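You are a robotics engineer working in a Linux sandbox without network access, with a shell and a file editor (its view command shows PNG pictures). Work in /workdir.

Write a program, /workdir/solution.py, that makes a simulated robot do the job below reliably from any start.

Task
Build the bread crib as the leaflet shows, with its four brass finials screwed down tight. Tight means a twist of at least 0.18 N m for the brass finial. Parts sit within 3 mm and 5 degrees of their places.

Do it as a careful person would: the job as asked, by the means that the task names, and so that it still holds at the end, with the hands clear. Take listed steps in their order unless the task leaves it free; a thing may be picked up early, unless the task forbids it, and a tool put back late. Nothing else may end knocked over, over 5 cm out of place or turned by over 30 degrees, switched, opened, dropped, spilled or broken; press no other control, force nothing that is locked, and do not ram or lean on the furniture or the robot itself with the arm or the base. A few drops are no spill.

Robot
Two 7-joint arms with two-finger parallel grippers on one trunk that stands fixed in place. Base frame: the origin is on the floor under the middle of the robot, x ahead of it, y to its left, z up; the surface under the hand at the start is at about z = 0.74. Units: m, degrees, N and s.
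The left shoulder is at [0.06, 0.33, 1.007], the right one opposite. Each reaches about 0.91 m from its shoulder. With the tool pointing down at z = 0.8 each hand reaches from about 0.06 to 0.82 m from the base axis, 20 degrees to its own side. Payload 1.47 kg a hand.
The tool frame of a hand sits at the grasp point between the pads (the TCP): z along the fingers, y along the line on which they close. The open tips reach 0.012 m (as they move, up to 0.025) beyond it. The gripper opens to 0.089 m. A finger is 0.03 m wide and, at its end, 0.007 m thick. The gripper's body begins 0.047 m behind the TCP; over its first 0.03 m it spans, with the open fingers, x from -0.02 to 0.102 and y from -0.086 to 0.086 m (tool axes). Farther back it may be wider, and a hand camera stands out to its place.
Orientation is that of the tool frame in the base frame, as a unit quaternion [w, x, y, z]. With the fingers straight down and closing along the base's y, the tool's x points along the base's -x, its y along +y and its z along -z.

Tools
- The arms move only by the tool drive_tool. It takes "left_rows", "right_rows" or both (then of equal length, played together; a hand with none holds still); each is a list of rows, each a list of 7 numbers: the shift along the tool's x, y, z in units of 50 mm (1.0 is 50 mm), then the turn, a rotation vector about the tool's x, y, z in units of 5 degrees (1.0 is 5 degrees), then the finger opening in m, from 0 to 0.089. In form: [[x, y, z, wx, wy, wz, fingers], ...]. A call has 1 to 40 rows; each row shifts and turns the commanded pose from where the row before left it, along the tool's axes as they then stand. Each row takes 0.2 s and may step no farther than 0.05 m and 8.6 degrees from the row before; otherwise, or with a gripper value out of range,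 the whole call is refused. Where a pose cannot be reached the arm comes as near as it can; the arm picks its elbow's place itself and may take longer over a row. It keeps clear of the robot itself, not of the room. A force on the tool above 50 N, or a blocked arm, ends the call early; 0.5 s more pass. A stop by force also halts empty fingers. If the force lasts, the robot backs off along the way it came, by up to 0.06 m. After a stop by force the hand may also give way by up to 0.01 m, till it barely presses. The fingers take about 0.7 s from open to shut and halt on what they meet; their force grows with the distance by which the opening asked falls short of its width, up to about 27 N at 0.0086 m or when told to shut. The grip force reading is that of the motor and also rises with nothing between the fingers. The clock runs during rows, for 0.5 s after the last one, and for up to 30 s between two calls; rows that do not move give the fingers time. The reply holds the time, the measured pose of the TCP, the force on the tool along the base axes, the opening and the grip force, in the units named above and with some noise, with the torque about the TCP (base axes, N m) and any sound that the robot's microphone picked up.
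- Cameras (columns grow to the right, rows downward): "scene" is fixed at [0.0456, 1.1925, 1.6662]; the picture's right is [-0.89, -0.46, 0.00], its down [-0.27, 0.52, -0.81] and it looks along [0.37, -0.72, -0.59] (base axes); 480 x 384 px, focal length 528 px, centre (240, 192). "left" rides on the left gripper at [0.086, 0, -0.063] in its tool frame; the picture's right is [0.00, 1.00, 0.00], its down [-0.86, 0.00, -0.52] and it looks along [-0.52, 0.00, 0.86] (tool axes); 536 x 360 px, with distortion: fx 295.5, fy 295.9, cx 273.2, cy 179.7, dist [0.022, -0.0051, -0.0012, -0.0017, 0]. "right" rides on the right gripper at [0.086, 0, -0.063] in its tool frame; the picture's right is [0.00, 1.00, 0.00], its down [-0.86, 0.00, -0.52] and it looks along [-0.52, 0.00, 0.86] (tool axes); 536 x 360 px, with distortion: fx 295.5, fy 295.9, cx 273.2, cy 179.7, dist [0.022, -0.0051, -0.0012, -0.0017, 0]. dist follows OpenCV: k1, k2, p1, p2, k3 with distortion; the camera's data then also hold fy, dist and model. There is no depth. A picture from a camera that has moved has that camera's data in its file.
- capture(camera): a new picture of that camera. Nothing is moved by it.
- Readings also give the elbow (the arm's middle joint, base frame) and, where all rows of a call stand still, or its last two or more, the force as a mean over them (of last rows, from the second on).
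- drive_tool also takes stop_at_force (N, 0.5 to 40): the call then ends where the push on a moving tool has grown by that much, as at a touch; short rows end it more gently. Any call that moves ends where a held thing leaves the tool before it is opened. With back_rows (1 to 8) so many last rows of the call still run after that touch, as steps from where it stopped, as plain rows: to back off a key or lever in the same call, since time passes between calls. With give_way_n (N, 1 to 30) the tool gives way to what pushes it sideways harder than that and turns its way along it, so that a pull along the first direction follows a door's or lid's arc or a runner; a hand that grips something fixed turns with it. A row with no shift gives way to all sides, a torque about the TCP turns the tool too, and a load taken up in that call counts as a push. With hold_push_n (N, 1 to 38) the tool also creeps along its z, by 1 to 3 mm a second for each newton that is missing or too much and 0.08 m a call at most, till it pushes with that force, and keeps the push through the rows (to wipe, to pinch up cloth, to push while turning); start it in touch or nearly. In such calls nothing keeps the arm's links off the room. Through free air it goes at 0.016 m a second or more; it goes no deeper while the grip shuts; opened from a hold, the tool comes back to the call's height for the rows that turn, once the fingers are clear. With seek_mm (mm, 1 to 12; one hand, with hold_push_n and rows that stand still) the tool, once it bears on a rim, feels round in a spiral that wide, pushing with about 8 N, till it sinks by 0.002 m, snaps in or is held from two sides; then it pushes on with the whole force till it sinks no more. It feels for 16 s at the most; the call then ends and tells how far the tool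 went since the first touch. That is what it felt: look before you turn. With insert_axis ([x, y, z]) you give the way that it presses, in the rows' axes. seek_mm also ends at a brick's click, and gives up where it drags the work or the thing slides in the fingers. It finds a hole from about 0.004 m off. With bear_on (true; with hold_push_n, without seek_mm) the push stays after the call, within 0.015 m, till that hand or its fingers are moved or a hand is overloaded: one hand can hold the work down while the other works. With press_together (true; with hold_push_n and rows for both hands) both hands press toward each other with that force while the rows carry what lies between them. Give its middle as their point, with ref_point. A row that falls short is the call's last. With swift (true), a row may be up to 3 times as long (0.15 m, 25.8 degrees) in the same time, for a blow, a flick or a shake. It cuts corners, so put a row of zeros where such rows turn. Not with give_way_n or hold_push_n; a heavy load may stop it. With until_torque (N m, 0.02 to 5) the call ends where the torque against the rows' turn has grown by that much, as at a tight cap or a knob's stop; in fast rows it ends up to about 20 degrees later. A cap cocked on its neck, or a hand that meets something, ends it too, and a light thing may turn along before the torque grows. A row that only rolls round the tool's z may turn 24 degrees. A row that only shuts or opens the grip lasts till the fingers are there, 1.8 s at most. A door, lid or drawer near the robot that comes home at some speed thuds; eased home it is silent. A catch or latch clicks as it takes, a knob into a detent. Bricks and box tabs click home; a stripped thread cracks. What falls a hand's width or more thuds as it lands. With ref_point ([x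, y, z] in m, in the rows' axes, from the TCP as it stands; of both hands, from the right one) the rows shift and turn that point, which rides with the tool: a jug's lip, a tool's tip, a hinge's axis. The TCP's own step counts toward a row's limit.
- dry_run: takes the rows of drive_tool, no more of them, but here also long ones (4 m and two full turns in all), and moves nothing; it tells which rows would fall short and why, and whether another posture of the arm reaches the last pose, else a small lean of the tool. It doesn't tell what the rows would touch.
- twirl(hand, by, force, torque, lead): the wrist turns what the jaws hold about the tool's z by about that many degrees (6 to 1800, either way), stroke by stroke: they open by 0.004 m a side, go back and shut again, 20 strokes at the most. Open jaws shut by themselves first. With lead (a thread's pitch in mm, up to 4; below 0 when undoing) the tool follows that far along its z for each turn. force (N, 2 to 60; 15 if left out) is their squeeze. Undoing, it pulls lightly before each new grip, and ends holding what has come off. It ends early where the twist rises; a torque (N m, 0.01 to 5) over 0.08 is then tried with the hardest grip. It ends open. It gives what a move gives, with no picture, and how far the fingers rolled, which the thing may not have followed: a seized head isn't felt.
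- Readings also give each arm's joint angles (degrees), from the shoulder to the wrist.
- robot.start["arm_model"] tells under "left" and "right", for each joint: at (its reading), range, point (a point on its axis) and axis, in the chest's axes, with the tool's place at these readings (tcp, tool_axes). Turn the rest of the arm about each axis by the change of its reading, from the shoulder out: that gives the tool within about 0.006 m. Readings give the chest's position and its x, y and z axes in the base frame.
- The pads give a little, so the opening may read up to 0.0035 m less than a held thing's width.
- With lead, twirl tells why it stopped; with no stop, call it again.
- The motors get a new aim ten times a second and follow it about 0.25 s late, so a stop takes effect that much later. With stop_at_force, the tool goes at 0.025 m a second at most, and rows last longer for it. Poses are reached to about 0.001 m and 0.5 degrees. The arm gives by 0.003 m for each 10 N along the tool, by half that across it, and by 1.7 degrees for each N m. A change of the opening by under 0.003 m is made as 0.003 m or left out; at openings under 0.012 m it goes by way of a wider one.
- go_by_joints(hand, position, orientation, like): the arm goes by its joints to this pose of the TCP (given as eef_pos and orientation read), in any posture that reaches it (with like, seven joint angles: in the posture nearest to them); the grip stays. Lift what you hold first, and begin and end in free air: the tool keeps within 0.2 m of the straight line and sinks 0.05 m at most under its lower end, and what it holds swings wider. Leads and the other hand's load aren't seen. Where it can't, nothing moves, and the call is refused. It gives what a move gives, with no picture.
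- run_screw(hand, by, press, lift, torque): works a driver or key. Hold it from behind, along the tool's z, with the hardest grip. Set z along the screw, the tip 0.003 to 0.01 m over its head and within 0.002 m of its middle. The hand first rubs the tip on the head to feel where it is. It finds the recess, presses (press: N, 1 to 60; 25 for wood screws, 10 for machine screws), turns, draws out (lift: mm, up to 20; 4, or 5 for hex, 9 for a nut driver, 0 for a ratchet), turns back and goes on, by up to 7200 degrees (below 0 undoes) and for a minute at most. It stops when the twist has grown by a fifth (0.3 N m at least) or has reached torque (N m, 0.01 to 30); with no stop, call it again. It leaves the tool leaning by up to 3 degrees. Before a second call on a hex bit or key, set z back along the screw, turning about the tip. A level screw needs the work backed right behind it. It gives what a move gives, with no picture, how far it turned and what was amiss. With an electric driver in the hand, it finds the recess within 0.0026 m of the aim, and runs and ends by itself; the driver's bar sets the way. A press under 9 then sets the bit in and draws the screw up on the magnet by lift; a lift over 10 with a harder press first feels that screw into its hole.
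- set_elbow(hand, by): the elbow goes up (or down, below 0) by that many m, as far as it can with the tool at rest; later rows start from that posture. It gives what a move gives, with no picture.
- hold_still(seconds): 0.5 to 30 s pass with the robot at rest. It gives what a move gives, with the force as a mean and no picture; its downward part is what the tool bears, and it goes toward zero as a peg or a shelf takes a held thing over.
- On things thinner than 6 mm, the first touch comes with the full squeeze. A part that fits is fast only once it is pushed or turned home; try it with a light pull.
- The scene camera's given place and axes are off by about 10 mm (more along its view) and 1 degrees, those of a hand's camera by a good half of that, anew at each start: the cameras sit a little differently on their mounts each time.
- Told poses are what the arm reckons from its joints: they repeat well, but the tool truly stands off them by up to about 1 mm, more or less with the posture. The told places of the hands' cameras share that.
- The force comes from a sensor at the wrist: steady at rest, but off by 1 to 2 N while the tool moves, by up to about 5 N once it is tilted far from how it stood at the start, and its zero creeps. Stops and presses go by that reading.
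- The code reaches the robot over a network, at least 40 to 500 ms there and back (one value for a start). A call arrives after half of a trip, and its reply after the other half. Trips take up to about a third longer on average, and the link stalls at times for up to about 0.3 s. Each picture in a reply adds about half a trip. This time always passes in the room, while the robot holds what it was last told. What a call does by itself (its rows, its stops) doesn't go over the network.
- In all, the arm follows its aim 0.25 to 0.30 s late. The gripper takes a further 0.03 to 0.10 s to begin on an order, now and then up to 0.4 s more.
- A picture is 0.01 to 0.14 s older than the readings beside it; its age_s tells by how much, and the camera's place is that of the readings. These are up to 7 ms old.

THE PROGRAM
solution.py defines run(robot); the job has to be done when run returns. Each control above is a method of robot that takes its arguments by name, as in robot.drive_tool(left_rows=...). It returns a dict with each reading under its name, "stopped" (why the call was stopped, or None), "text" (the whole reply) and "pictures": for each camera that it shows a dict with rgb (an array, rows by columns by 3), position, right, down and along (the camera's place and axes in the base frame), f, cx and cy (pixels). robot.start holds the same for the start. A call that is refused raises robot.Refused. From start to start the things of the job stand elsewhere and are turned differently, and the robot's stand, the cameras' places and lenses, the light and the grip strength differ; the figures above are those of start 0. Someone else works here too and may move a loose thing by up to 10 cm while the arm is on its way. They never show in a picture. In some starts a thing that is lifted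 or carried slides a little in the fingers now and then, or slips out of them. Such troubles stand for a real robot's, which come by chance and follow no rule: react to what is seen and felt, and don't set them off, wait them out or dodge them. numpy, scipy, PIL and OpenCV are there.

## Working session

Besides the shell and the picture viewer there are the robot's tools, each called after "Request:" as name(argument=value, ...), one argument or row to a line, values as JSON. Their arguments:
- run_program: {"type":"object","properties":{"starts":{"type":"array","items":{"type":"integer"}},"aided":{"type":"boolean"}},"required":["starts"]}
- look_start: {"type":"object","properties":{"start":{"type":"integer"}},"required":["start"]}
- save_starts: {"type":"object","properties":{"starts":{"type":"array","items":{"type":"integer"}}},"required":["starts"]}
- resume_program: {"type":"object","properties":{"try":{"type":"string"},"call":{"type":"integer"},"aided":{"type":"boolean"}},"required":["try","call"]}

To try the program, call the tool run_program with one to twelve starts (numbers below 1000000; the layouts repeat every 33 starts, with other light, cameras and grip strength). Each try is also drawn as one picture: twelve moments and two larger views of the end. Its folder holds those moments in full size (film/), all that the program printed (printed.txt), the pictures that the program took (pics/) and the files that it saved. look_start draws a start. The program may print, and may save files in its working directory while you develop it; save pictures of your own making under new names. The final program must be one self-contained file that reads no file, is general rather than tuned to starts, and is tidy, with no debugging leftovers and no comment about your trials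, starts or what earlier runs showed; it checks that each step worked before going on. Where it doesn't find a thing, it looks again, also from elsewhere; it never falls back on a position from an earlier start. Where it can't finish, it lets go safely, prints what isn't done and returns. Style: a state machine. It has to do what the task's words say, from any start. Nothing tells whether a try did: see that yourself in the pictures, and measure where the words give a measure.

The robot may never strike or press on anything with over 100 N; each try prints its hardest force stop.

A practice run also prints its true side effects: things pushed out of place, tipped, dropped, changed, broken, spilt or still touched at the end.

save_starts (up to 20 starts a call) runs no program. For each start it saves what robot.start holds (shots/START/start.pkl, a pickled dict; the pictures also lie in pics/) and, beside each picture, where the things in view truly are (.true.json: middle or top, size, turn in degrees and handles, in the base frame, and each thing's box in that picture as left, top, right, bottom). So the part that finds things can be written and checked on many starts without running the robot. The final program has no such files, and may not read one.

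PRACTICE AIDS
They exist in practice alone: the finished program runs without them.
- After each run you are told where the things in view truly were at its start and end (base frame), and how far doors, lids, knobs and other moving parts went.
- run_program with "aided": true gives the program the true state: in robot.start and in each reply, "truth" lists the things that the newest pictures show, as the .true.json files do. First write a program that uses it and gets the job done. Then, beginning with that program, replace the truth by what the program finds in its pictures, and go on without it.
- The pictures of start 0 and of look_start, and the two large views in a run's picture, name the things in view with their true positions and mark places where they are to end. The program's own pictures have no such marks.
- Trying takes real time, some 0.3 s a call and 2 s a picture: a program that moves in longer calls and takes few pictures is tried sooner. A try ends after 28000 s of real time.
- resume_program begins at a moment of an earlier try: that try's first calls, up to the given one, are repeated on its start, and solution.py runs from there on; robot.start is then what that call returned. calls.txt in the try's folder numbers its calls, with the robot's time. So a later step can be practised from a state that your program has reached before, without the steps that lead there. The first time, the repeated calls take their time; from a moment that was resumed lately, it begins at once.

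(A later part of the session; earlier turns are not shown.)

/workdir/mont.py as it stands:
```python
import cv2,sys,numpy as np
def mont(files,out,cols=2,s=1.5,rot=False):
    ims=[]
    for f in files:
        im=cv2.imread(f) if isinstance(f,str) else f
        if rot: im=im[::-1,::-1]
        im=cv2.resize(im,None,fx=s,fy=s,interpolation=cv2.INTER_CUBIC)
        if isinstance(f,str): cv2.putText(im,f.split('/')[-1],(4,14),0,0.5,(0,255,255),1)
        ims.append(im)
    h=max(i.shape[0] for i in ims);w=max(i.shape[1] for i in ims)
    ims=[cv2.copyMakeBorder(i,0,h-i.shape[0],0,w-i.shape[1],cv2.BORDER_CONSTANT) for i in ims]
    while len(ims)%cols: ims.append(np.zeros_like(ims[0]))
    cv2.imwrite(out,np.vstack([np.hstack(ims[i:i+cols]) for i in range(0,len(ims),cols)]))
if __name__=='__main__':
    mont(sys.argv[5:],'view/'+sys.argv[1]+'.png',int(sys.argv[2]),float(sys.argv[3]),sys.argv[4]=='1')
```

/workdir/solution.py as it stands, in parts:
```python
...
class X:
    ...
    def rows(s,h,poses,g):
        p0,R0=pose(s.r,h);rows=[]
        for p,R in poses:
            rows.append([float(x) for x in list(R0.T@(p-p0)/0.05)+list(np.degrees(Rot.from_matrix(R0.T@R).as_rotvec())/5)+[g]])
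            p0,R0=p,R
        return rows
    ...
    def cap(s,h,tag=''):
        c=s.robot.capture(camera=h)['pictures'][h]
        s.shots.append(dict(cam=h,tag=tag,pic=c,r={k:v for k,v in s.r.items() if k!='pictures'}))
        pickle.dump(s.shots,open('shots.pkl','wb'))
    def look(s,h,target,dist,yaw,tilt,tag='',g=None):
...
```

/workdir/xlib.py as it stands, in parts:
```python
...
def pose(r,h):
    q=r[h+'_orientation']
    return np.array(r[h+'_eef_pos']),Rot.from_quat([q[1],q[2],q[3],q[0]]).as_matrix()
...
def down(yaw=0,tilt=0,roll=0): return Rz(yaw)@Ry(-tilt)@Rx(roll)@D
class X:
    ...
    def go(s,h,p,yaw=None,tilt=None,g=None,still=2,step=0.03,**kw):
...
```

View /workdir/view/a.png

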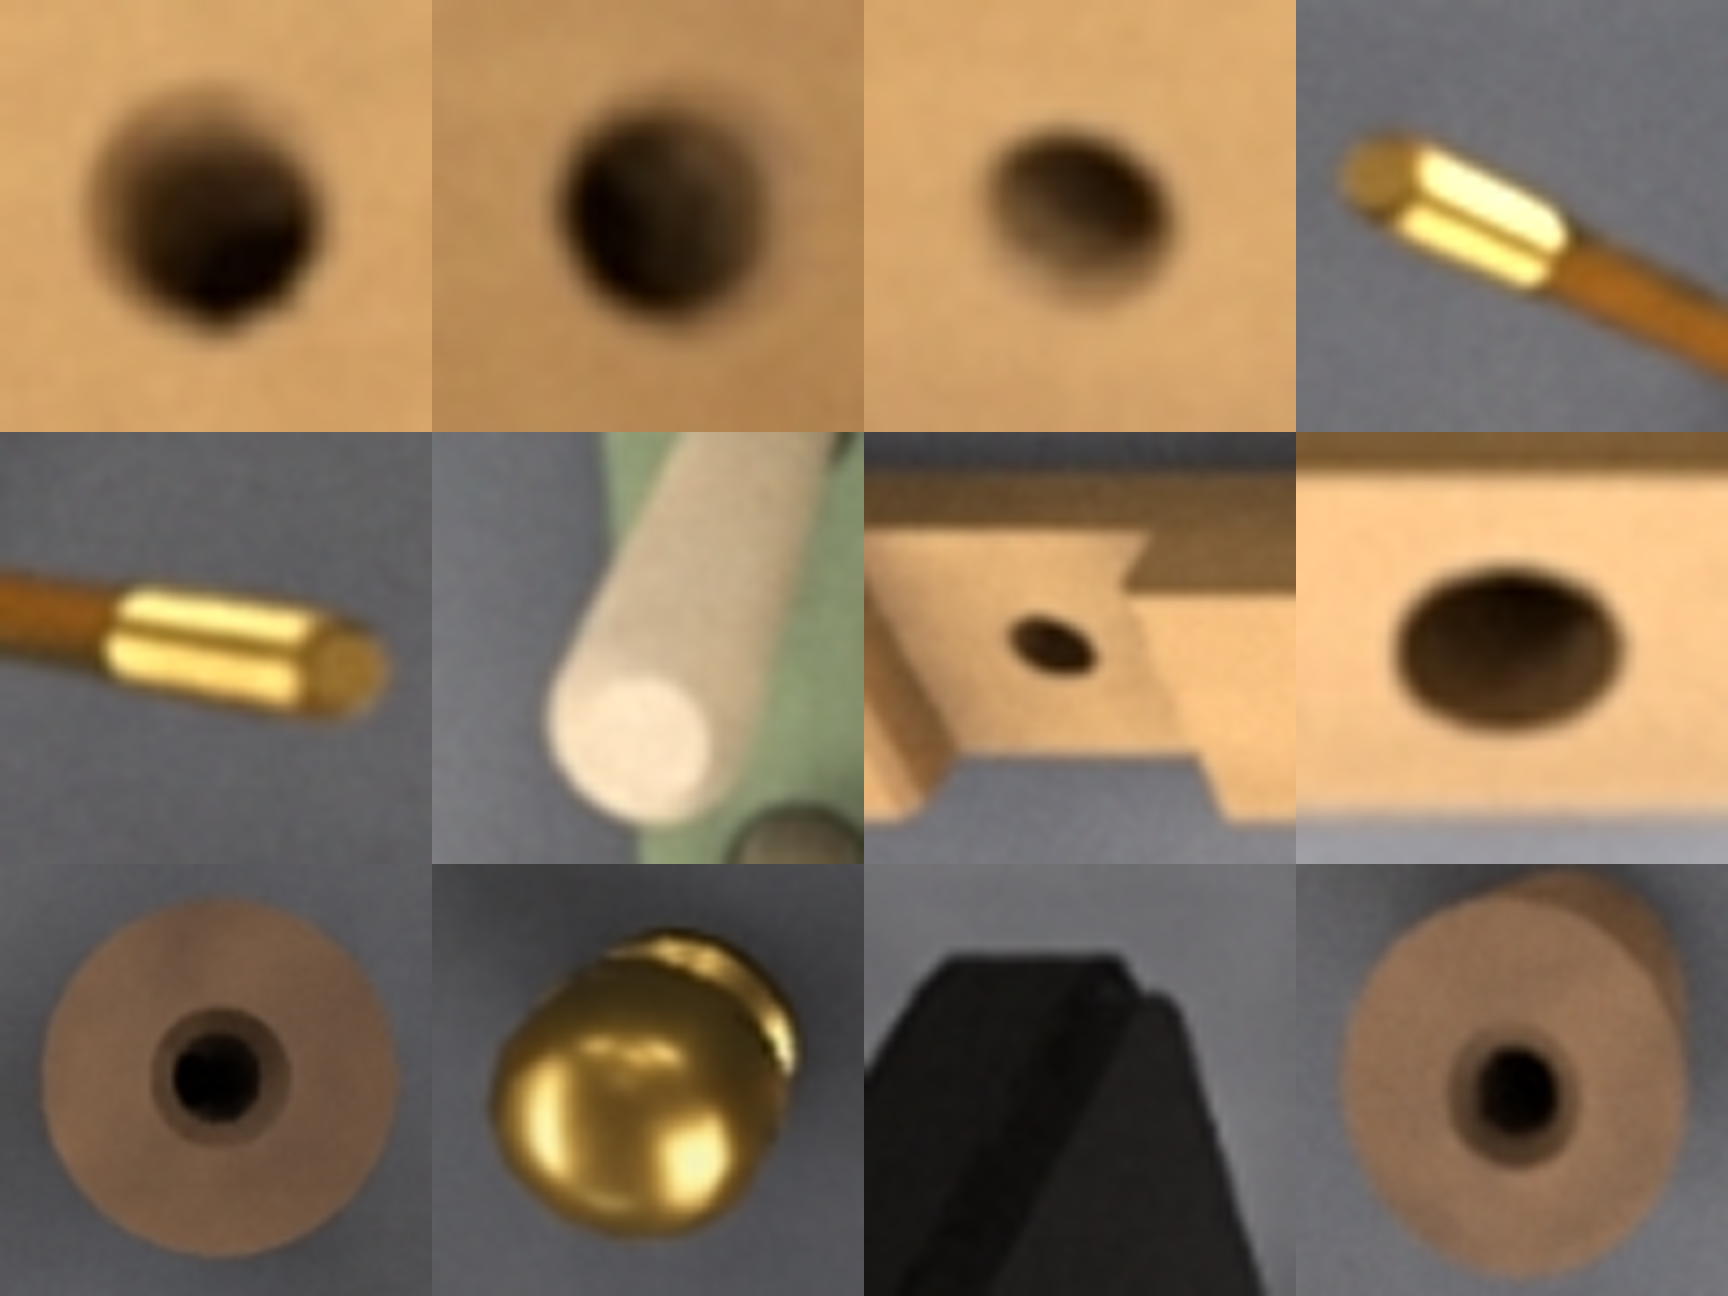

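```bash
cd /workdir; python3 - <<'E'
import cv2,numpy as np,pickle
from mont import mont
ims=[]
for i in range(33):
    s=pickle.load(open(f'shots/{i}/start.pkl','rb'))
    o=[]
    for c in ('left','right'):
        p=s['pictures'][c];im=p['rgb'][:250].reshape(-1,3).astype(float)
        o.append((np.median(im,0),round(p['f'],1),round(p['cx'],1),p['dist'][0],p['rgb'].shape[:2]))
    print(i,*o)
    ims.append(s['pictures']['right']['rgb'][...,::-1].copy())
mont(ims[1:31],'view/a.png',6,0.58)
E
```

```text
0 (array([121., 120., 118.]), 295.5, 273.2, np.float64(0.022), (360, 536)) (array([97., 96., 99.]), 295.5, 273.2, np.float64(0.022), (360, 536))
1 (array([145., 141., 142.]), 295.5, 273.2, np.float64(0.022), (360, 536)) (array([124., 120., 121.]), 295.5, 273.2, np.float64(0.022), (360, 536))
2 (array([130., 129., 130.]), 295.5, 273.2, np.float64(0.022), (360, 536)) (array([132., 129., 134.]), 295.5, 273.2, np.float64(0.022), (360, 536))
3 (array([117., 121., 123.]), 295.5, 273.2, np.float64(0.022), (360, 536)) (array([121., 124., 132.]), 295.5, 273.2, np.float64(0.022), (360, 536))
4 (array([122., 117., 108.]), 295.5, 273.2, np.float64(0.022), (360, 536)) (array([123., 115., 112.]), 295.5, 273.2, np.float64(0.022), (360, 536))
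5 (array([120., 119., 110.]), 295.5, 273.2, np.float64(0.022), (360, 536)) (array([107., 105., 102.]), 295.5, 273.2, np.float64(0.022), (360, 536))
6 (array([145., 141., 139.]), 295.5, 273.2, np.float64(0.022), (360, 536)) (array([135., 141., 149.]), 295.5, 273.2, np.float64(0.022), (360, 536))
7 (array([102.,  83.,  73.]), 295.5, 273.2, np.float64(0.022), (360, 536)) (array([98., 91., 91.]), 295.5, 273.2, np.float64(0.022), (360, 536))
8 (array([99., 97., 94.]), 295.5, 273.2, np.float64(0.022), (360, 536)) (array([105., 101.,  99.]), 295.5, 273.2, np.float64(0.022), (360, 536))
9 (array([98., 97., 93.]), 295.5, 273.2, np.float64(0.022), (360, 536)) (array([101., 103., 107.]), 295.5, 273.2, np.float64(0.022), (360, 536))
10 (array([90., 93., 99.]), 295.5, 273.2, np.float64(0.022), (360, 536)) (array([81., 84., 92.]), 295.5, 273.2, np.float64(0.022), (360, 536))
11 (array([138., 127., 124.]), 295.5, 273.2, np.float64(0.022), (360, 536)) (array([121., 118., 122.]), 295.5, 273.2, np.float64(0.022), (360, 536))
12 (array([101.,  99.,  92.]), 295.5, 273.2, np.float64(0.022), (360, 536)) (array([103., 100.,  99.]), 295.5, 273.2, np.float64(0.022), (360, 536))
13 (array([107.,  94.,  88.]), 295.5, 273.2, np.float64(0.022), (360, 536)) (array([102., 105., 112.]), 295.5, 273.2, np.float64(0.022), (360, 536))
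14 (array([139., 126., 119.]), 295.5, 273.2, np.float64(0.022), (360, 536)) (array([118., 112., 107.]), 295.5, 273.2, np.float64(0.022), (360, 536))
15 (array([92., 88., 83.]), 295.5, 273.2, np.float64(0.022), (360, 536)) (array([95., 95., 97.]), 295.5, 273.2, np.float64(0.022), (360, 536))
16 (array([107., 108., 112.]), 295.5, 273.2, np.float64(0.022), (360, 536)) (array([115., 115., 125.]), 295.5, 273.2, np.float64(0.022), (360, 536))
17 (array([114., 112., 115.]), 295.5, 273.2, np.float64(0.022), (360, 536)) (array([109., 108., 118.]), 295.5, 273.2, np.float64(0.022), (360, 536))
18 (array([123., 124., 134.]), 295.5, 273.2, np.float64(0.022), (360, 536)) (array([107., 109., 125.]), 295.5, 273.2, np.float64(0.022), (360, 536))
19 (array([106.,  99.,  98.]), 295.5, 273.2, np.float64(0.022), (360, 536)) (array([114., 113., 116.]), 295.5, 273.2, np.float64(0.022), (360, 536))
20 (array([125., 118., 107.]), 295.5, 273.2, np.float64(0.022), (360, 536)) (array([130., 121., 121.]), 295.5, 273.2, np.float64(0.022), (360, 536))
21 (array([133., 133., 138.]), 295.5, 273.2, np.float64(0.022), (360, 536)) (array([106., 107., 117.]), 295.5, 273.2, np.float64(0.022), (360, 536))
22 (array([87., 86., 79.]), 295.5, 273.2, np.float64(0.022), (360, 536)) (array([ 97.,  99., 103.]), 295.5, 273.2, np.float64(0.022), (360, 536))
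23 (array([92., 96., 98.]), 295.5, 273.2, np.float64(0.022), (360, 536)) (array([102., 100., 101.]), 295.5, 273.2, np.float64(0.022), (360, 536))
24 (array([114., 105., 104.]), 295.5, 273.2, np.float64(0.022), (360, 536)) (array([98., 91., 91.]), 295.5, 273.2, np.float64(0.022), (360, 536))
25 (array([134., 131., 126.]), 295.5, 273.2, np.float64(0.022), (360, 536)) (array([117., 116., 119.]), 295.5, 273.2, np.float64(0.022), (360, 536))
26 (array([87., 86., 89.]), 295.5, 273.2, np.float64(0.022), (360, 536)) (array([115., 106., 106.]), 295.5, 273.2, np.float64(0.022), (360, 536))
27 (array([108., 109., 106.]), 295.5, 273.2, np.float64(0.022), (360, 536)) (array([83., 82., 87.]), 295.5, 273.2, np.float64(0.022), (360, 536))
28 (array([79., 80., 81.]), 295.5, 273.2, np.float64(0.022), (360, 536)) (array([78., 77., 80.]), 295.5, 273.2, np.float64(0.022), (360, 536))
29 (array([119., 119., 126.]), 295.5, 273.2, np.float64(0.022), (360, 536)) (array([118., 124., 135.]), 295.5, 273.2, np.float64(0.022), (360, 536))
30 (array([101.,  98.,  93.]), 295.5, 273.2, np.float64(0.022), (360, 536)) (array([107., 102.,  98.]), 295.5, 273.2, np.float64(0.022), (360, 536))
31 (array([101.,  96.,  92.]), 295.5, 273.2, np.float64(0.022), (360, 536)) (array([125., 120., 119.]), 295.5, 273.2, np.float64(0.022), (360, 536))
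32 (array([102.,  99.,  95.]), 295.5, 273.2, np.float64(0.022), (360, 536)) (array([101., 104., 112.]), 295.5, 273.2, np.float64(0.022), (360, 536))
```

View /workdir/view/a.png

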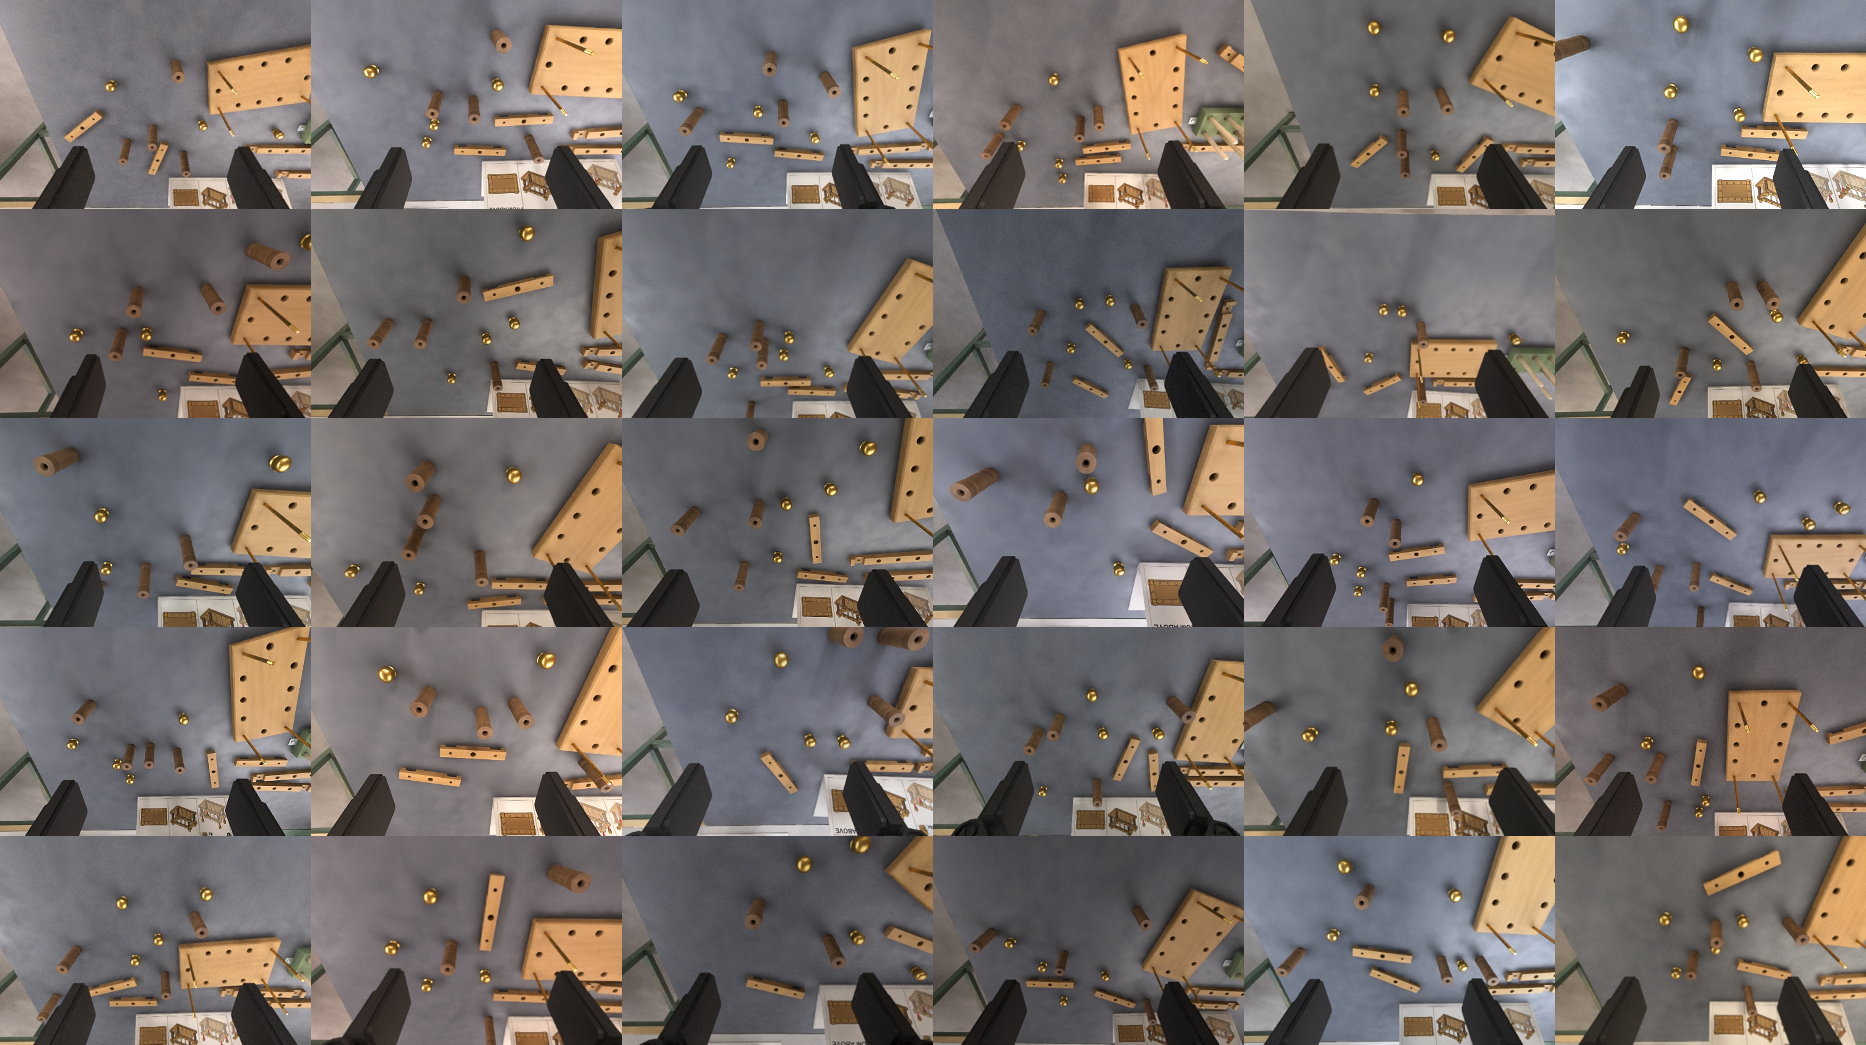

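```bash
cd /workdir; cat > e.py <<'E'
def run(robot):
    x=X(robot);h='left'
    x.go('right',[0.3,-0.45,1.05],0)
    x.go(h,[0.5,0.164,1.05],90)
    P=np.array([0.5,0.164,1.05]);R0=down(90)
    def d(rows,tag,**kw):
        x.r=robot.drive_tool(left_rows=[[a/50,b/50,c/50,0,0,0,0.089] for a,b,c in rows],**kw);show(tag)
    def show(tag):
        p,R=pose(x.r,h)
        print('%-8s'%tag,x.r['t'],(R0.T@(p-P)*1000).round(1),np.degrees(Rot.from_matrix(R0.T@R).as_rotvec()).round(2),x.r['left_joint angles'],x.r['stopped'])
    Z=[(0,0,0)]
    for k in range(5):
        d([(0,0,20)]+Z*2,'A+');d([(0,0,-20)]+Z*2,'A-')
    for k in range(4):
        d([(0,0,1)]*20+Z*2,'B+');d([(0,0,-1)]*20+Z*2,'B-')
    for k in range(4):
        d([(0,0,20)]+Z*2,'C+',stop_at_force=10);d([(0,0,-20)]+Z*2,'C-',stop_at_force=10)
    for k in range(4):
        d(Z*6,'D+',hold_push_n=3);print(x.r['text'].split('\n')[-1][:200]);p,_=pose(x.r,h);d([(0,0,-(P[2]-p[2])*1000)]+Z*2,'D-')
    for s in (0.1,0.2,0.45,0.9,1.8):
        for k in range(5): d([(s,0,0)]+Z*2,'E%.1f'%s)
        d([(-5*s,0,0)]+Z*2,'Eback')
    for k in range(12): d([(0,0,0.4)]+Z*2,'Ez')
    q=Rot.from_matrix(R0).as_quat()
    for k in range(6):
        x.r=robot.go_by_joints(hand=h,position=[0.5,0.164,1.05-0.02*(k%2)],orientation=[float(q[3]),float(q[0]),float(q[1]),float(q[2])]);show('F')
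    r=robot.dry_run(left_rows=[[0,0,1,0,0,0,0.089],[0,-8,0,0,0,0,0.089]]);print(r)
    r=robot.dry_run(left_rows=[[0,0,1,0,0,0,0.089]]);print(r)
    print(x.r['text'])
E
cat xlib.py e.py > solution.py
```

```text
(no output)
```

Request:
run_program(
  starts=[0],
)

```text
start 0: the program ran to its end; ended at 153 s after 86 calls; force stops 0; side effects: none; picture: runs/005_start0/film.png
truly, at the start (base frame, m): crib base middle [0.442, 0.164, 0.807], turned -179.0 degrees; ash spindle middle [0.564, 0.499, 0.804], turned -90.0 degrees; ash spindle middle [0.564, 0.453, 0.804], turned -90.0 degrees; ash spindle middle [0.564, 0.407, 0.804], turned -90.0 degrees; ash spindle middle [0.564, 0.361, 0.804], turned -90.0 degrees; ash spindle middle [0.616, 0.499, 0.804], turned -90.0 degrees; ash spindle middle [0.616, 0.453, 0.804], turned -90.0 degrees; ash spindle middle [0.616, 0.407, 0.804], turned -90.0 degrees; ash spindle middle [0.616, 0.361, 0.804], turned -90.0 degrees; turned post middle [0.587, -0.206, 0.782], turned -158.0 degrees; turned post middle [0.632, -0.002, 0.782], turned 61.0 degrees; turned post middle [0.549, -0.358, 0.782], turned -52.0 degrees; turned post middle [0.622, 0.143, 0.782], turned 107.0 degrees; long rail middle [0.753, 0.54, 0.748], turned 109.0 degrees; short rail middle [0.783, 0.153, 0.748], turned 86.0 degrees; long rail middle [0.709, 0.187, 0.748], turned -85.0 degrees
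truly, at the end (base frame, m): crib base middle [0.442, 0.164, 0.807], turned -179.0 degrees; ash spindle middle [0.564, 0.499, 0.804], turned -90.0 degrees; ash spindle middle [0.564, 0.453, 0.804], turned -90.0 degrees; ash spindle middle [0.564, 0.407, 0.804], turned -90.0 degrees; ash spindle middle [0.564, 0.361, 0.804], turned -90.0 degrees; ash spindle middle [0.616, 0.499, 0.804], turned -90.0 degrees; ash spindle middle [0.616, 0.453, 0.804], turned -90.0 degrees; ash spindle middle [0.616, 0.407, 0.804], turned -90.0 degrees; ash spindle middle [0.616, 0.361, 0.804], turned -90.0 degrees; turned post middle [0.587, -0.206, 0.782], turned -158.0 degrees; turned post middle [0.632, -0.002, 0.782], turned 61.0 degrees; turned post middle [0.549, -0.358, 0.782], turned -52.0 degrees; turned post middle [0.622, 0.143, 0.782], turned 107.0 degrees; long rail middle [0.753, 0.54, 0.748], turned 109.0 degrees; short rail middle [0.783, 0.153, 0.748], turned 86.0 degrees; long rail middle [0.709, 0.187, 0.748], turned -85.0 degrees
, -1.7, -3.6, 105.6, -0.1, 76.3, -69.2] None
Ez       138.4 [0.5 0.3 2.1] [-0.08 -0.08 -0.  ] [24.4, -1.7, -3.6, 105.5, -0.1, 76.3, -69.2] None
Ez       139.7 [0.5 0.4 3.2] [-0.08 -0.08 -0.  ] [24.4, -1.7, -3.6, 105.7, -0.1, 76.2, -69.2] None
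Ez       141.1 [0.5 0.4 3.1] [-0.08 -0.08 -0.  ] [24.4, -1.7, -3.6, 105.7, -0.1, 76.2, -69.2] None
Ez       142.4 [0.5 0.4 3.2] [-0.08 -0.08 -0.  ] [24.4, -1.7, -3.6, 105.7, -0.1, 76.2, -69.2] None
Ez       143.7 [0.4 0.3 4.1] [-0.08 -0.08 -0.  ] [24.4, -1.7, -3.6, 105.9, -0.1, 76.0, -69.2] None
Ez       145.1 [0.4 0.2 4.1] [-0.08 -0.08 -0.  ] [24.4, -1.7, -3.6, 105.9, -0.1, 76.0, -69.2] None
Ez       146.4 [0.8 0.3 5.2] [-0.08 -0.08 -0.  ] [24.4, -1.7, -3.6, 106.0, -0.1, 75.8, -69.2] None
F        147.4 [-0.3 -0.5 -0.3] [-0.08 -0.08 -0.  ] [24.3, -1.6, -3.6, 105.1, -0.1, 76.7, -69.3] None
F        148.4 [-0.1 -0.5 20.1] [-0.08 -0.08 -0.  ] [24.2, -1.4, -3.5, 108.2, -0.1, 73.4, -69.3] None
F        149.4 [-0.3 -0.2 -0.2] [-0.08 -0.08 -0.  ] [24.2, -1.7, -3.5, 105.1, -0.1, 76.7, -69.3] None
F        150.4 [-0.  -0.6 20.2] [-0.08 -0.08 -0.  ] [24.1, -1.4, -3.4, 108.2, -0.1, 73.4, -69.3] None
F        151.4 [-0.1 -0.1  0.1] [-0.08 -0.08 -0.  ] [24.0, -1.7, -3.3, 105.2, -0.1, 76.6, -69.3] None
F        152.4 [-0.  -0.6 20.6] [-0.24 -0.08 -0.  ] [23.9, -1.4, -3.2, 108.2, -0.1, 73.4, -69.3] None
{'stopped': None, 'text': 'left hand would fall short: row 2 (row 2: the arm is stretched; short by 0.174 m and 0.0 degrees; no clear posture reaches the last pose from here)', 'left hand would fall short': 'row 2 (row 2: the arm is stretched; short by 0.174 m and 0.0 degrees; no clear posture reaches the last pose from here)', 'pictures': {}}
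{'stopped': None, 'text': 'every row is in reach', 'every row is in reach': '', 'pictures': {}}
t: 152.4
left_eef_pos: [0.5006, 0.164, 1.0294]
left_orientation: [0.001, 0.707, -0.707, -0.002]
left_force: [0.1, 0.1, 0.3]
left_torque: [-0.02, 0.01, 0.0]
left_grip_width: 0.0887
left_grasp_force: 0.2
left_joint angles: [23.9, -1.4, -3.2, 108.2, -0.1, 73.4, -69.3]
left_elbow: [0.1021, 0.3139, 1.301]
right_eef_pos: [0.3003, -0.4501, 1.0502]
right_orientation: [0.0, 0.0, 1.0, 0.001]
right_force: [0.4, -0.5, 0.1]
right_torque: [0.08, 0.07, 0.01]
right_grip_width: 0.0887
right_grasp_force: 0.1
right_joint angles: [43.5, -64.4, -38.8, 135.2, -35.1, 100.8, -163.2]
right_elbow: [-0.0959, -0.523, 1.1711]
chest position: [0.0, -0.0001, 1.0071]
chest axes: [[1.0, 0.0, 0.0], [0.0, 1.0, 0.0], [0.0, 0.0, 1.0]]
```

```bash
cd /workdir; cut -c1-400 runs/005_start0/printed.txt | head -100
```

```text
go right t 3.5 p [ 0.3004 -0.4504  1.05  ] err mm [ 0.4 -0.4  0. ] deg [0.11 0.   0.  ] F [0.3, 0.1, 0.0] T [-0.01, 0.05, 0.0] w 0.0887 0.1 q [43.5, -64.4, -38.9, 135.2, -35.1, 100.8, -163.2] None
go left t 7.2 p [0.4999 0.1639 1.0502] err mm [-0.1 -0.1  0.2] deg [0.08 0.08 0.  ] F [-0.1, 0.0, 0.2] T [0.0, -0.02, 0.0] w 0.0887 0.1 q [27.1, -1.7, -6.3, 105.2, -0.2, 76.7, -69.1] None
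A+       8.5 [-0.2  0.3 19.7] [-0.08 -0.08 -0.  ] [27.0, -1.6, -6.2, 108.3, -0.2, 73.5, -69.2] None
A-       9.9 [-0.4  0.1 -0.5] [-0.08 -0.08 -0.  ] [26.9, -1.8, -6.1, 105.1, -0.2, 76.7, -69.2] None
A+       11.2 [ 0.   0.  20.4] [-0.08 -0.08 -0.  ] [26.8, -1.6, -6.1, 108.3, -0.2, 73.4, -69.2] None
A-       12.6 [-0.4  0.5  0.1] [-0.08 -0.08 -0.  ] [26.7, -1.8, -5.9, 105.3, -0.2, 76.6, -69.2] None
A+       13.9 [-0.3  0.2 19.5] [-0.08 -0.08 -0.  ] [26.6, -1.6, -5.9, 108.3, -0.2, 73.5, -69.2] None
A-       15.2 [-0.2  0.4 -0.4] [-0.08 -0.08 -0.  ] [26.5, -1.8, -5.8, 105.2, -0.2, 76.7, -69.2] None
A+       16.5 [-0.1 -0.2 19.4] [-0.08 -0.08 -0.  ] [26.4, -1.6, -5.7, 108.2, -0.2, 73.5, -69.2] None
A-       17.9 [-0.3  0.4 -0.1] [-0.08 -0.08 -0.  ] [26.3, -1.8, -5.6, 105.3, -0.2, 76.7, -69.2] None
A+       19.2 [-0.3  0.  19.6] [-0.08 -0.08 -0.  ] [26.2, -1.6, -5.5, 108.2, -0.2, 73.5, -69.2] None
A-       20.6 [-0.4  0.1 -0.1] [-0.08 -0.08 -0.  ] [26.2, -1.8, -5.4, 105.2, -0.2, 76.7, -69.2] None
B+       25.7 [ 0.   0.  20.2] [-0.08 -0.08 -0.  ] [26.1, -1.6, -5.3, 108.3, -0.2, 73.4, -69.2] None
B-       30.9 [ 0.1 -0.1  0. ] [-0.08 -0.08 -0.  ] [26.0, -1.7, -5.2, 105.1, -0.2, 76.7, -69.2] None
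B+       36.0 [-0.1 -0.1 19.5] [-0.08 -0.08 -0.  ] [25.9, -1.6, -5.2, 108.2, -0.2, 73.5, -69.3] None
B-       41.1 [0.1 0.1 0.1] [-0.08 -0.08 -0.  ] [25.8, -1.7, -5.1, 105.2, -0.2, 76.7, -69.2] None
B+       46.3 [ 0.   0.1 19.8] [-0.08 -0.08 -0.  ] [25.7, -1.5, -5.0, 108.2, -0.2, 73.5, -69.2] None
B-       51.4 [0.  0.4 0. ] [-0.08 -0.08 -0.  ] [25.6, -1.8, -4.9, 105.2, -0.2, 76.7, -69.2] None
B+       56.5 [-0.1  0.1 20. ] [-0.08 -0.08 -0.  ] [25.5, -1.6, -4.8, 108.3, -0.1, 73.4, -69.2] None
B-       61.7 [-0.2  0.5  0.4] [-0.08 -0.08 -0.  ] [25.5, -1.8, -4.7, 105.3, -0.2, 76.6, -69.2] None
C+       63.6 [-0.3  0.2 19.8] [-0.08 -0.08 -0.  ] [25.4, -1.6, -4.6, 108.3, -0.1, 73.4, -69.2] None
C-       65.6 [-0.3  0.7 -0.2] [-0.08 -0.08 -0.  ] [25.3, -1.9, -4.5, 105.3, -0.2, 76.7, -69.2] None
C+       67.5 [-0.3  0.3 20. ] [-0.08 -0.08 -0.  ] [25.2, -1.6, -4.5, 108.4, -0.1, 73.4, -69.2] None
C-       69.4 [ 0.4  0.2 -0.1] [-0.08 -0.08 -0.  ] [25.2, -1.7, -4.3, 105.2, -0.1, 76.7, -69.2] None
C+       71.4 [ 0.2  0.4 20.2] [-0.08 -0.08 -0.  ] [25.1, -1.6, -4.3, 108.3, -0.1, 73.4, -69.2] None
C-       73.3 [-0.4 -0.1 -0.1] [-0.08 -0.08 -0.  ] [24.9, -1.7, -4.2, 105.2, -0.1, 76.7, -69.3] None
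C+       75.3 [-0.4 -0.3 20.1] [-0.08 -0.08 -0.  ] [24.8, -1.5, -4.2, 108.2, -0.1, 73.4, -69.3] None
C-       77.2 [-0.5  0.  -0.7] [-0.08 -0.08 -0.  ] [24.8, -1.8, -4.1, 105.1, -0.1, 76.8, -69.3] None
D+       79.2 [0. 0. 8.] [-0.08 -0.08 -0.  ] [24.7, -1.7, -4.0, 106.4, -0.1, 75.4, -69.2] None
chest axes: [[1.0, 0.0, 0.0], [0.0, 1.0, 0.0], [0.0, 0.0, 1.0]]
D-       80.5 [-0.1  0.  -0.6] [-0.08 -0.08 -0.  ] [24.7, -1.7, -4.0, 105.1, -0.1, 76.7, -69.2] None
D+       82.4 [ 0.1 -0.3  7.3] [-0.08 -0.08 -0.  ] [24.7, -1.6, -4.0, 106.3, -0.1, 75.5, -69.3] None
chest axes: [[1.0, 0.0, 0.0], [0.0, 1.0, 0.0], [0.0, 0.0, 1.0]]
D-       83.8 [-0.3  0.1  0.4] [-0.08 -0.08 -0.  ] [24.7, -1.7, -3.9, 105.2, -0.1, 76.6, -69.2] None
D+       85.7 [-0.1 -0.1  8.5] [-0.08 -0.08 -0.  ] [24.6, -1.6, -3.9, 106.5, -0.1, 75.3, -69.3] None
chest axes: [[1.0, 0.0, 0.0], [0.0, 1.0, 0.0], [0.0, 0.0, 1.0]]
D-       87.0 [-0.1 -0.2 -0.2] [-0.08 -0.08 -0.  ] [24.6, -1.7, -3.9, 105.2, -0.1, 76.7, -69.2] None
D+       89.0 [ 0.1 -0.1  8. ] [-0.08 -0.08 -0.  ] [24.6, -1.6, -3.8, 106.4, -0.1, 75.4, -69.3] None
chest axes: [[1.0, 0.0, 0.0], [0.0, 1.0, 0.0], [0.0, 0.0, 1.0]]
D-       90.3 [-0.1  0.1  0. ] [-0.08 -0.08 -0.  ] [24.5, -1.7, -3.8, 105.2, -0.1, 76.7, -69.3] None
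E0.1     91.6 [-0.1  0.1  0. ] [-0.08 -0.08 -0.  ] [24.5, -1.7, -3.8, 105.2, -0.1, 76.7, -69.3] None
E0.1     93.0 [-0.1  0.1  0. ] [-0.08 -0.08 -0.  ] [24.5, -1.7, -3.8, 105.2, -0.1, 76.7, -69.3] None
E0.1     94.3 [-0.1  0.1  0. ] [-0.08 -0.08 -0.  ] [24.5, -1.7, -3.8, 105.2, -0.1, 76.7, -69.3] None
E0.1     95.6 [-0.1  0.1  0. ] [-0.08 -0.08 -0.  ] [24.5, -1.7, -3.8, 105.2, -0.1, 76.7, -69.3] None
E0.1     97.0 [-0.1  0.1  0. ] [-0.08 -0.08 -0.  ] [24.5, -1.7, -3.8, 105.2, -0.1, 76.7, -69.3] None
Eback    98.3 [-0.1  0.1  0. ] [-0.08 -0.08 -0.  ] [24.5, -1.7, -3.8, 105.2, -0.1, 76.7, -69.3] None
E0.2     99.6 [-0.1  0.1  0. ] [-0.08 -0.08 -0.  ] [24.5, -1.7, -3.8, 105.2, -0.1, 76.7, -69.3] None
E0.2     101.0 [-0.1  0.1  0. ] [-0.08 -0.08 -0.  ] [24.5, -1.7, -3.8, 105.2, -0.1, 76.7, -69.3] None
E0.2     102.3 [-0.1  0.1  0. ] [-0.08 -0.08 -0.  ] [24.5, -1.7, -3.8, 105.2, -0.1, 76.7, -69.3] None
E0.2     103.6 [-0.1  0.1  0. ] [-0.08 -0.08 -0.  ] [24.5, -1.7, -3.8, 105.2, -0.1, 76.7, -69.3] None
E0.2     105.0 [1.2 0.5 0.1] [-0.08 -0.08 -0.  ] [24.6, -1.7, -3.7, 105.2, -0.1, 76.7, -69.1] None
Eback    106.3 [ 0.2  0.2 -0.1] [-0.08 -0.08 -0.  ] [24.5, -1.7, -3.8, 105.2, -0.1, 76.7, -69.3] None
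E0.5     107.6 [ 0.2  0.2 -0.1] [-0.08 -0.08 -0.  ] [24.5, -1.7, -3.8, 105.2, -0.1, 76.7, -69.3] None
E0.5     109.0 [ 1.2  0.6 -0.1] [-0.08 -0.08 -0.  ] [24.6, -1.7, -3.7, 105.2, -0.1, 76.7, -69.1] None
E0.5     110.3 [ 1.1  0.6 -0.1] [-0.08 -0.08 -0.  ] [24.6, -1.7, -3.7, 105.2, -0.1, 76.7, -69.1] None
E0.5     111.6 [ 1.9 -0.   0. ] [-0.08 -0.08 -0.  ] [24.6, -1.6, -3.6, 105.0, -0.1, 76.7, -69.0] None
E0.5     113.0 [ 1.8 -0.   0. ] [-0.08 -0.08 -0.  ] [24.6, -1.6, -3.6, 105.0, -0.1, 76.7, -69.0] None
Eback    114.3 [0.2 0.1 0.1] [-0.08 -0.08 -0.  ] [24.5, -1.8, -3.8, 105.2, -0.1, 76.7, -69.2] None
E0.9     115.7 [1.5 0.7 0. ] [-0.08 -0.08 -0.  ] [24.6, -1.7, -3.7, 105.2, -0.1, 76.7, -69.1] None
E0.9     117.0 [2.6 0.3 0. ] [-0.08 -0.08 -0.  ] [24.6, -1.6, -3.6, 105.0, -0.1, 76.7, -69.0] None
E0.9     118.3 [2.5 0.3 0. ] [-0.08 -0.08 -0.  ] [24.6, -1.6, -3.6, 105.1, -0.1, 76.7, -69.0] None
E0.9     119.7 [3.6 0.7 0.1] [-0.08 -0.08 -0.  ] [24.7, -1.6, -3.5, 105.0, -0.1, 76.7, -68.8] None
E0.9     121.0 [4.7 0.2 0. ] [-0.08 -0.08 -0.  ] [24.7, -1.4, -3.5, 104.9, -0.1, 76.7, -68.7] None
Eback    122.3 [-0.2  0.4  0.1] [-0.08 -0.08 -0.  ] [24.5, -1.8, -3.7, 105.3, -0.1, 76.6, -69.2] None
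E1.8     123.7 [2.1 0.4 0.1] [-0.08 -0.08 -0.  ] [24.6, -1.6, -3.6, 105.1, -0.1, 76.7, -69.0] None
E1.8     125.0 [3.6 1.  0.1] [-0.08 -0.08 -0.  ] [24.7, -1.6, -3.5, 105.1, -0.1, 76.7, -68.8] None
E1.8     126.3 [6.  0.7 0.1] [-0.08 -0.08 -0.  ] [24.8, -1.4, -3.4, 104.9, -0.1, 76.7, -68.6] None
E1.8     127.7 [ 6.9  0.1 -0.1] [-0.08 -0.08 -0.  ] [24.8, -1.3, -3.3, 104.7, -0.1, 76.7, -68.5] None
E1.8     129.0 [9.1 0.1 0.2] [-0.08 -0.08 -0.  ] [24.9, -1.1, -3.2, 104.5, -0.1, 76.7, -68.3] None
Eback    130.3 [0.5 0.2 0. ] [-0.08 -0.08 -0.  ] [24.4, -1.7, -3.6, 105.2, -0.1, 76.6, -69.2] None
Ez       131.7 [0.6 0.2 0. ] [-0.08 -0.08 -0.  ] [24.4, -1.7, -3.6, 105.2, -0.1, 76.6, -69.2] None
Ez       133.0 [0.3 0.3 1.2] [-0.08 -0.08 -0.  ] [24.4, -1.7, -3.6, 105.4, -0.1, 76.5, -69.2] None
Ez       134.3 [0.3 0.3 1.1] [-0.08 -0.08 -0.  ] [24.4, -1.7, -3.6, 105.4, -0.1, 76.5, -69.2] None
Ez       135.7 [0.3 0.3 1.1] [-0.08 -0.08 -0.  ] [24.4, -1.7, -3.6, 105.4, -0.1, 76.5, -69.2] None
Ez       137.1 [0.5 0.3 2.2] [-0.08 -0.08 -0.  ] [24.4, -1.7, -3.6, 105.6, -0.1, 76.3, -69.2] None
Ez       138.4 [0.5 0.3 2.1] [-0.08 -0.08 -0.  ] [24.4, -1.7, -3.6, 105.5, -0.1, 76.3, -69.2] None
Ez       139.7 [0.5 0.4 3.2] [-0.08 -0.08 -0.  ] [24.4, -1.7, -3.6, 105.7, -0.1, 76.2, -69.2] None
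Ez       141.1 [0.5 0.4 3.1] [-0.08 -0.08 -0.  ] [24.4, -1.7, -3.6, 105.7, -0.1, 76.2, -69.2] None
Ez       142.4 [0.5 0.4 3.2] [-0.08 -0.08 -0.  ] [24.4, -1.7, -3.6, 105.7, -0.1, 76.2, -69.2] None
Ez       143.7 [0.4 0.3 4.1] [-0.08 -0.08 -0.  ] [24.4, -1.7, -3.6, 105.9, -0.1, 76.0, -69.2] None
Ez       145.1 [0.4 0.2 4.1] [-0.08 -0.08 -0.  ] [24.4, -1.7, -3.6, 105.9, -0.1, 76.0, -69.2] None
Ez       146.4 [0.8 0.3 5.2] [-0.08 -0.08 -0.  ] [24.4, -1.7, -3.6, 106.0, -0.1, 75.8, -69.2] None
F        147.4 [-0.3 -0.5 -0.3] [-0.08 -0.08 -0.  ] [24.3, -1.6, -3.6, 105.1, -0.1, 76.7, -69.3] None
F        148.4 [-0.1 -0.5 20.1] [-0.08 -0.08 -0.  ] [24.2, -1.4, -3.5, 108.2, -0.1, 73.4, -69.3] None
F        149.4 [-0.3 -0.2 -0.2] [-0.08 -0.08 -0.  ] [24.2, -1.7, -3.5, 105.1, -0.1, 76.7, -69.3] None
F        150.4 [-0.  -0.6 20.2] [-0.08 -0.08 -0.  ] [24.1, -1.4, -3.4, 108.2, -0.1, 73.4, -69.3] None
F        151.4 [-0.1 -0.1  0.1] [-0.08 -0.08 -0.  ] [24.0, -1.7, -3.3, 105.2, -0.1, 76.6, -69.3] None
F        152.4 [-0.  -0.6 20.6] [-0.24 -0.08 -0.  ] [23.9, -1.4, -3.2, 108.2, -0.1, 73.4, -69.3] None
{'stopped': None, 'text': 'left hand would fall short: row 2 (row 2: the arm is stretched; short by 0.174 m and 0.0 degrees; no clear posture reaches the last pose from here)', 'left hand would fall short': 'row 2 (row 2: the arm is stretched; short by 0.174 m and 0.0 degrees; no clear posture reaches the last pose from here)', 'pictures': {}}
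{'stopped': None, 'text': 'every row is in reach', 'every row is in reach': '', 'pictures': {}}
t: 152.4
left_eef_pos: [0.5006, 0.164, 1.0294]
left_orientation: [0.001, 0.707, -0.707, -0.002]
left_force: [0.1, 0.1, 0.3]
left_torque: [-0.02, 0.01, 0.0]
left_grip_width: 0.0887
left_grasp_force: 0.2
left_joint angles: [23.9, -1.4, -3.2, 108.2, -0.1, 73.4, -69.3]
left_elbow: [0.1021, 0.3139, 1.301]
right_eef_pos: [0.3003, -0.4501, 1.0502]
```

```bash
cd /workdir; cat > xlib.py <<'E'
import numpy as np, time, os, sys, pickle
from scipy.spatial.transform import Rotation as Rot
np.set_printoptions(precision=4,suppress=True,linewidth=200)
def pose(r,h):
    q=r[h+'_orientation']
    return np.array(r[h+'_eef_pos']),Rot.from_quat([q[1],q[2],q[3],q[0]]).as_matrix()
D=np.diag([-1.,1,-1])
def Rz(a): return Rot.from_euler('z',a,degrees=True).as_matrix()
def Ry(a): return Rot.from_euler('y',a,degrees=True).as_matrix()
def Rx(a): return Rot.from_euler('x',a,degrees=True).as_matrix()
def down(yaw=0,tilt=0,roll=0): return Rz(yaw)@Ry(-tilt)@Rx(roll)@D
SH={'left':np.array([0.06,0.33,0]),'right':np.array([0.06,-0.33,0])}
def polar(h,p,R):
    d=p-SH[h];az=np.degrees(np.arctan2(d[1],d[0]));L=Rz(-az)@R;z=L[:,2]
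    ax=np.cross([0,0,-1],z);s=np.linalg.norm(ax);lean=ax/max(s,1e-9)*np.arctan2(s,-z[2])
    x=Rot.from_rotvec(-lean).apply(L[:,0])
    return np.array([np.hypot(d[0],d[1]),az,p[2],np.degrees(np.arctan2(x[1],x[0])),*np.degrees(lean[:2])])
def unpolar(h,c):
    return SH[h]+Rz(c[1])@[c[0],0,c[2]],Rz(c[1])@Rot.from_rotvec([c[4],c[5],0],degrees=True).as_matrix()@Rz(c[3])@np.diag([1.,-1,-1])
class X:
    def __init__(s,robot):
        s.robot=robot;s.r=robot.start;s.shots=[];s.g={h:(s.r[h+'_grip_width'] if s.r[h+'_grasp_force']<5 else 0.) for h in SH}
        s.cmd={h:pose(s.r,h) for h in SH};s.quiet=False
    def play(s,h,poses,g=None,tag='go',**kw):
        if g is not None: s.g[h]=g
        while poses:
            p0,R0=s.cmd[h];rows=[]
            for p,R in poses[:40]:
                rows.append([float(x) for x in list(R0.T@(p-p0)/0.05)+list(np.degrees(Rot.from_matrix(R0.T@R).as_rotvec())/5)+[s.g[h]]]);p0,R0=p,R
            s.cmd[h]=(p0,R0);poses=poses[40:]
            s.r=s.robot.drive_tool(**{h+'_rows':rows},**kw)
            if tag and not poses or s.r['stopped']: s.rep(h,tag)
            if s.r['stopped'] or 'hold_push_n' in kw or 'give_way_n' in kw: s.cmd[h]=pose(s.r,h);return
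    def go(s,h,p,R=None,g=None,still=1,tag='',**kw):
        R=s.cmd[h][1] if R is None else R
        a,b=polar(h,*s.cmd[h]),polar(h,np.array(p,float),R);d=b-a
        n=int(max(1,np.ceil(np.linalg.norm([d[0],np.radians(d[1])*max(a[0],b[0]),d[2]])/0.04),np.ceil((abs(d[1]+d[3])+np.hypot(d[4],d[5])+0.5*abs(d[1]))/8)))
        poses=[unpolar(h,a+d*k/n) for k in range(1,n+1)]
        s.play(h,poses+[poses[-1]]*still,g,tag,**kw)
    def by(s,h,d,step=0.02,g=None,still=1,tag='by',**kw):
        p,R=s.cmd[h];d=np.array(d,float);n=max(1,int(np.ceil(np.linalg.norm(d)/step-1e-6)))
        poses=[(p+d*k/n,R) for k in range(1,n+1)]
        s.play(h,poses+[poses[-1]]*still,g,tag,**kw)
    def toz(s,h,z,**kw): s.by(h,[0,0,z-s.cmd[h][0][2]],**kw)
    def grip(s,h,g,tag='grip'): s.play(h,[s.cmd[h]]*2,g,tag)
    def sync(s,h,p=None,R=None):
        p=s.cmd[h][0] if p is None else np.array(p,float);R=s.cmd[h][1] if R is None else R
        q=Rot.from_matrix(R).as_quat()
        s.r=s.robot.go_by_joints(hand=h,position=[float(v) for v in p],orientation=[float(q[i]) for i in (3,0,1,2)],like=s.r[h+'_joint angles']);s.cmd[h]=(p,R)
    def rep(s,h,tag):
        p,R=pose(s.r,h)
        extra=[l for l in s.r['text'].split('\n') if not l.startswith(('t:','left_','right_','chest','left joints','right joints'))]
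        print('%-6s'%tag,h[0],s.r['t'],p,'e',((p-s.cmd[h][0])*1000).round(1),np.degrees(Rot.from_matrix(R@s.cmd[h][1].T).as_rotvec()).round(1),'F',s.r[h+'_force'],'T',s.r[h+'_torque'],'w',s.r[h+'_grip_width'],s.r[h+'_grasp_force'],extra or '')
    def cap(s,h,tag=''):
        c=s.robot.capture(camera=h)['pictures'][h]
        s.shots.append(dict(cam=h,tag=tag,pic=c,r={k:v for k,v in s.r.items() if k!='pictures'}))
        pickle.dump(s.shots,open('shots.pkl','wb'))
B=np.array([0.4427,0.1641,0]);BY=0.72
def bp(a,b,z): return B+Rz(BY)@[a*1e-3,b*1e-3,z]
E
cat > e.py <<'E'
def run(robot):
    x=X(robot);h='left'
    x.go('right',[0.3,-0.55,1.05],down(-90))
    holes=[(-104,0),(-52,-52),(0,-52),(52,-52),(104,0),(-52,52),(0,52),(52,52)]
    sp=[(a,b) for a in (0.564,0.616) for b in (0.361,0.407,0.453,0.499)]
    for k,(hp,s) in enumerate(zip(holes,sp)):
        x.go(h,[*s,1.0],down(90),g=0.032);x.toz(h,0.90,tag='');x.sync(h)
        if k<2: x.cap(h,'pre')
        x.toz(h,0.860,tag='');x.grip(h,0.0)
        if k<2: x.cap(h,'gripped')
        x.by(h,[0,0,0.04],step=0.01,tag='lift');x.toz(h,1.0,tag='')
        off=[(0,0),(0,0),(1.5,0),(0,1.5),(0,0),(0,0),(0,0),(0,0)][k]
        x.go(h,bp(hp[0]+off[0],hp[1]+off[1],1.0),down(90));x.toz(h,0.885,tag='')
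        x.cap(h,'held')
        if k<4:
            for j in range(9):
                x.by(h,[0,0,-0.003],step=0.0015,tag='in',stop_at_force=6)
                if x.r['stopped']: break
        else: x.by(h,[0,0,-0.03],step=0.0015,tag='in',stop_at_force=6)
        x.play(h,[x.cmd[h]]*6,tag='push',hold_push_n=12)
        x.grip(h,0.03);x.by(h,[0,0,0.05],tag='up')
        x.cap(h,'after');x.toz(h,1.0,tag='')
    x.go(h,[0.442,0.2,0.98],down(90),g=0.089);x.cap(h,'all')
    x.go(h,[0.59,0.43,0.92],down(90),g=0.089);x.cap(h,'rack')
E
cat xlib.py e.py > solution.py
```

```text
(no output)
```

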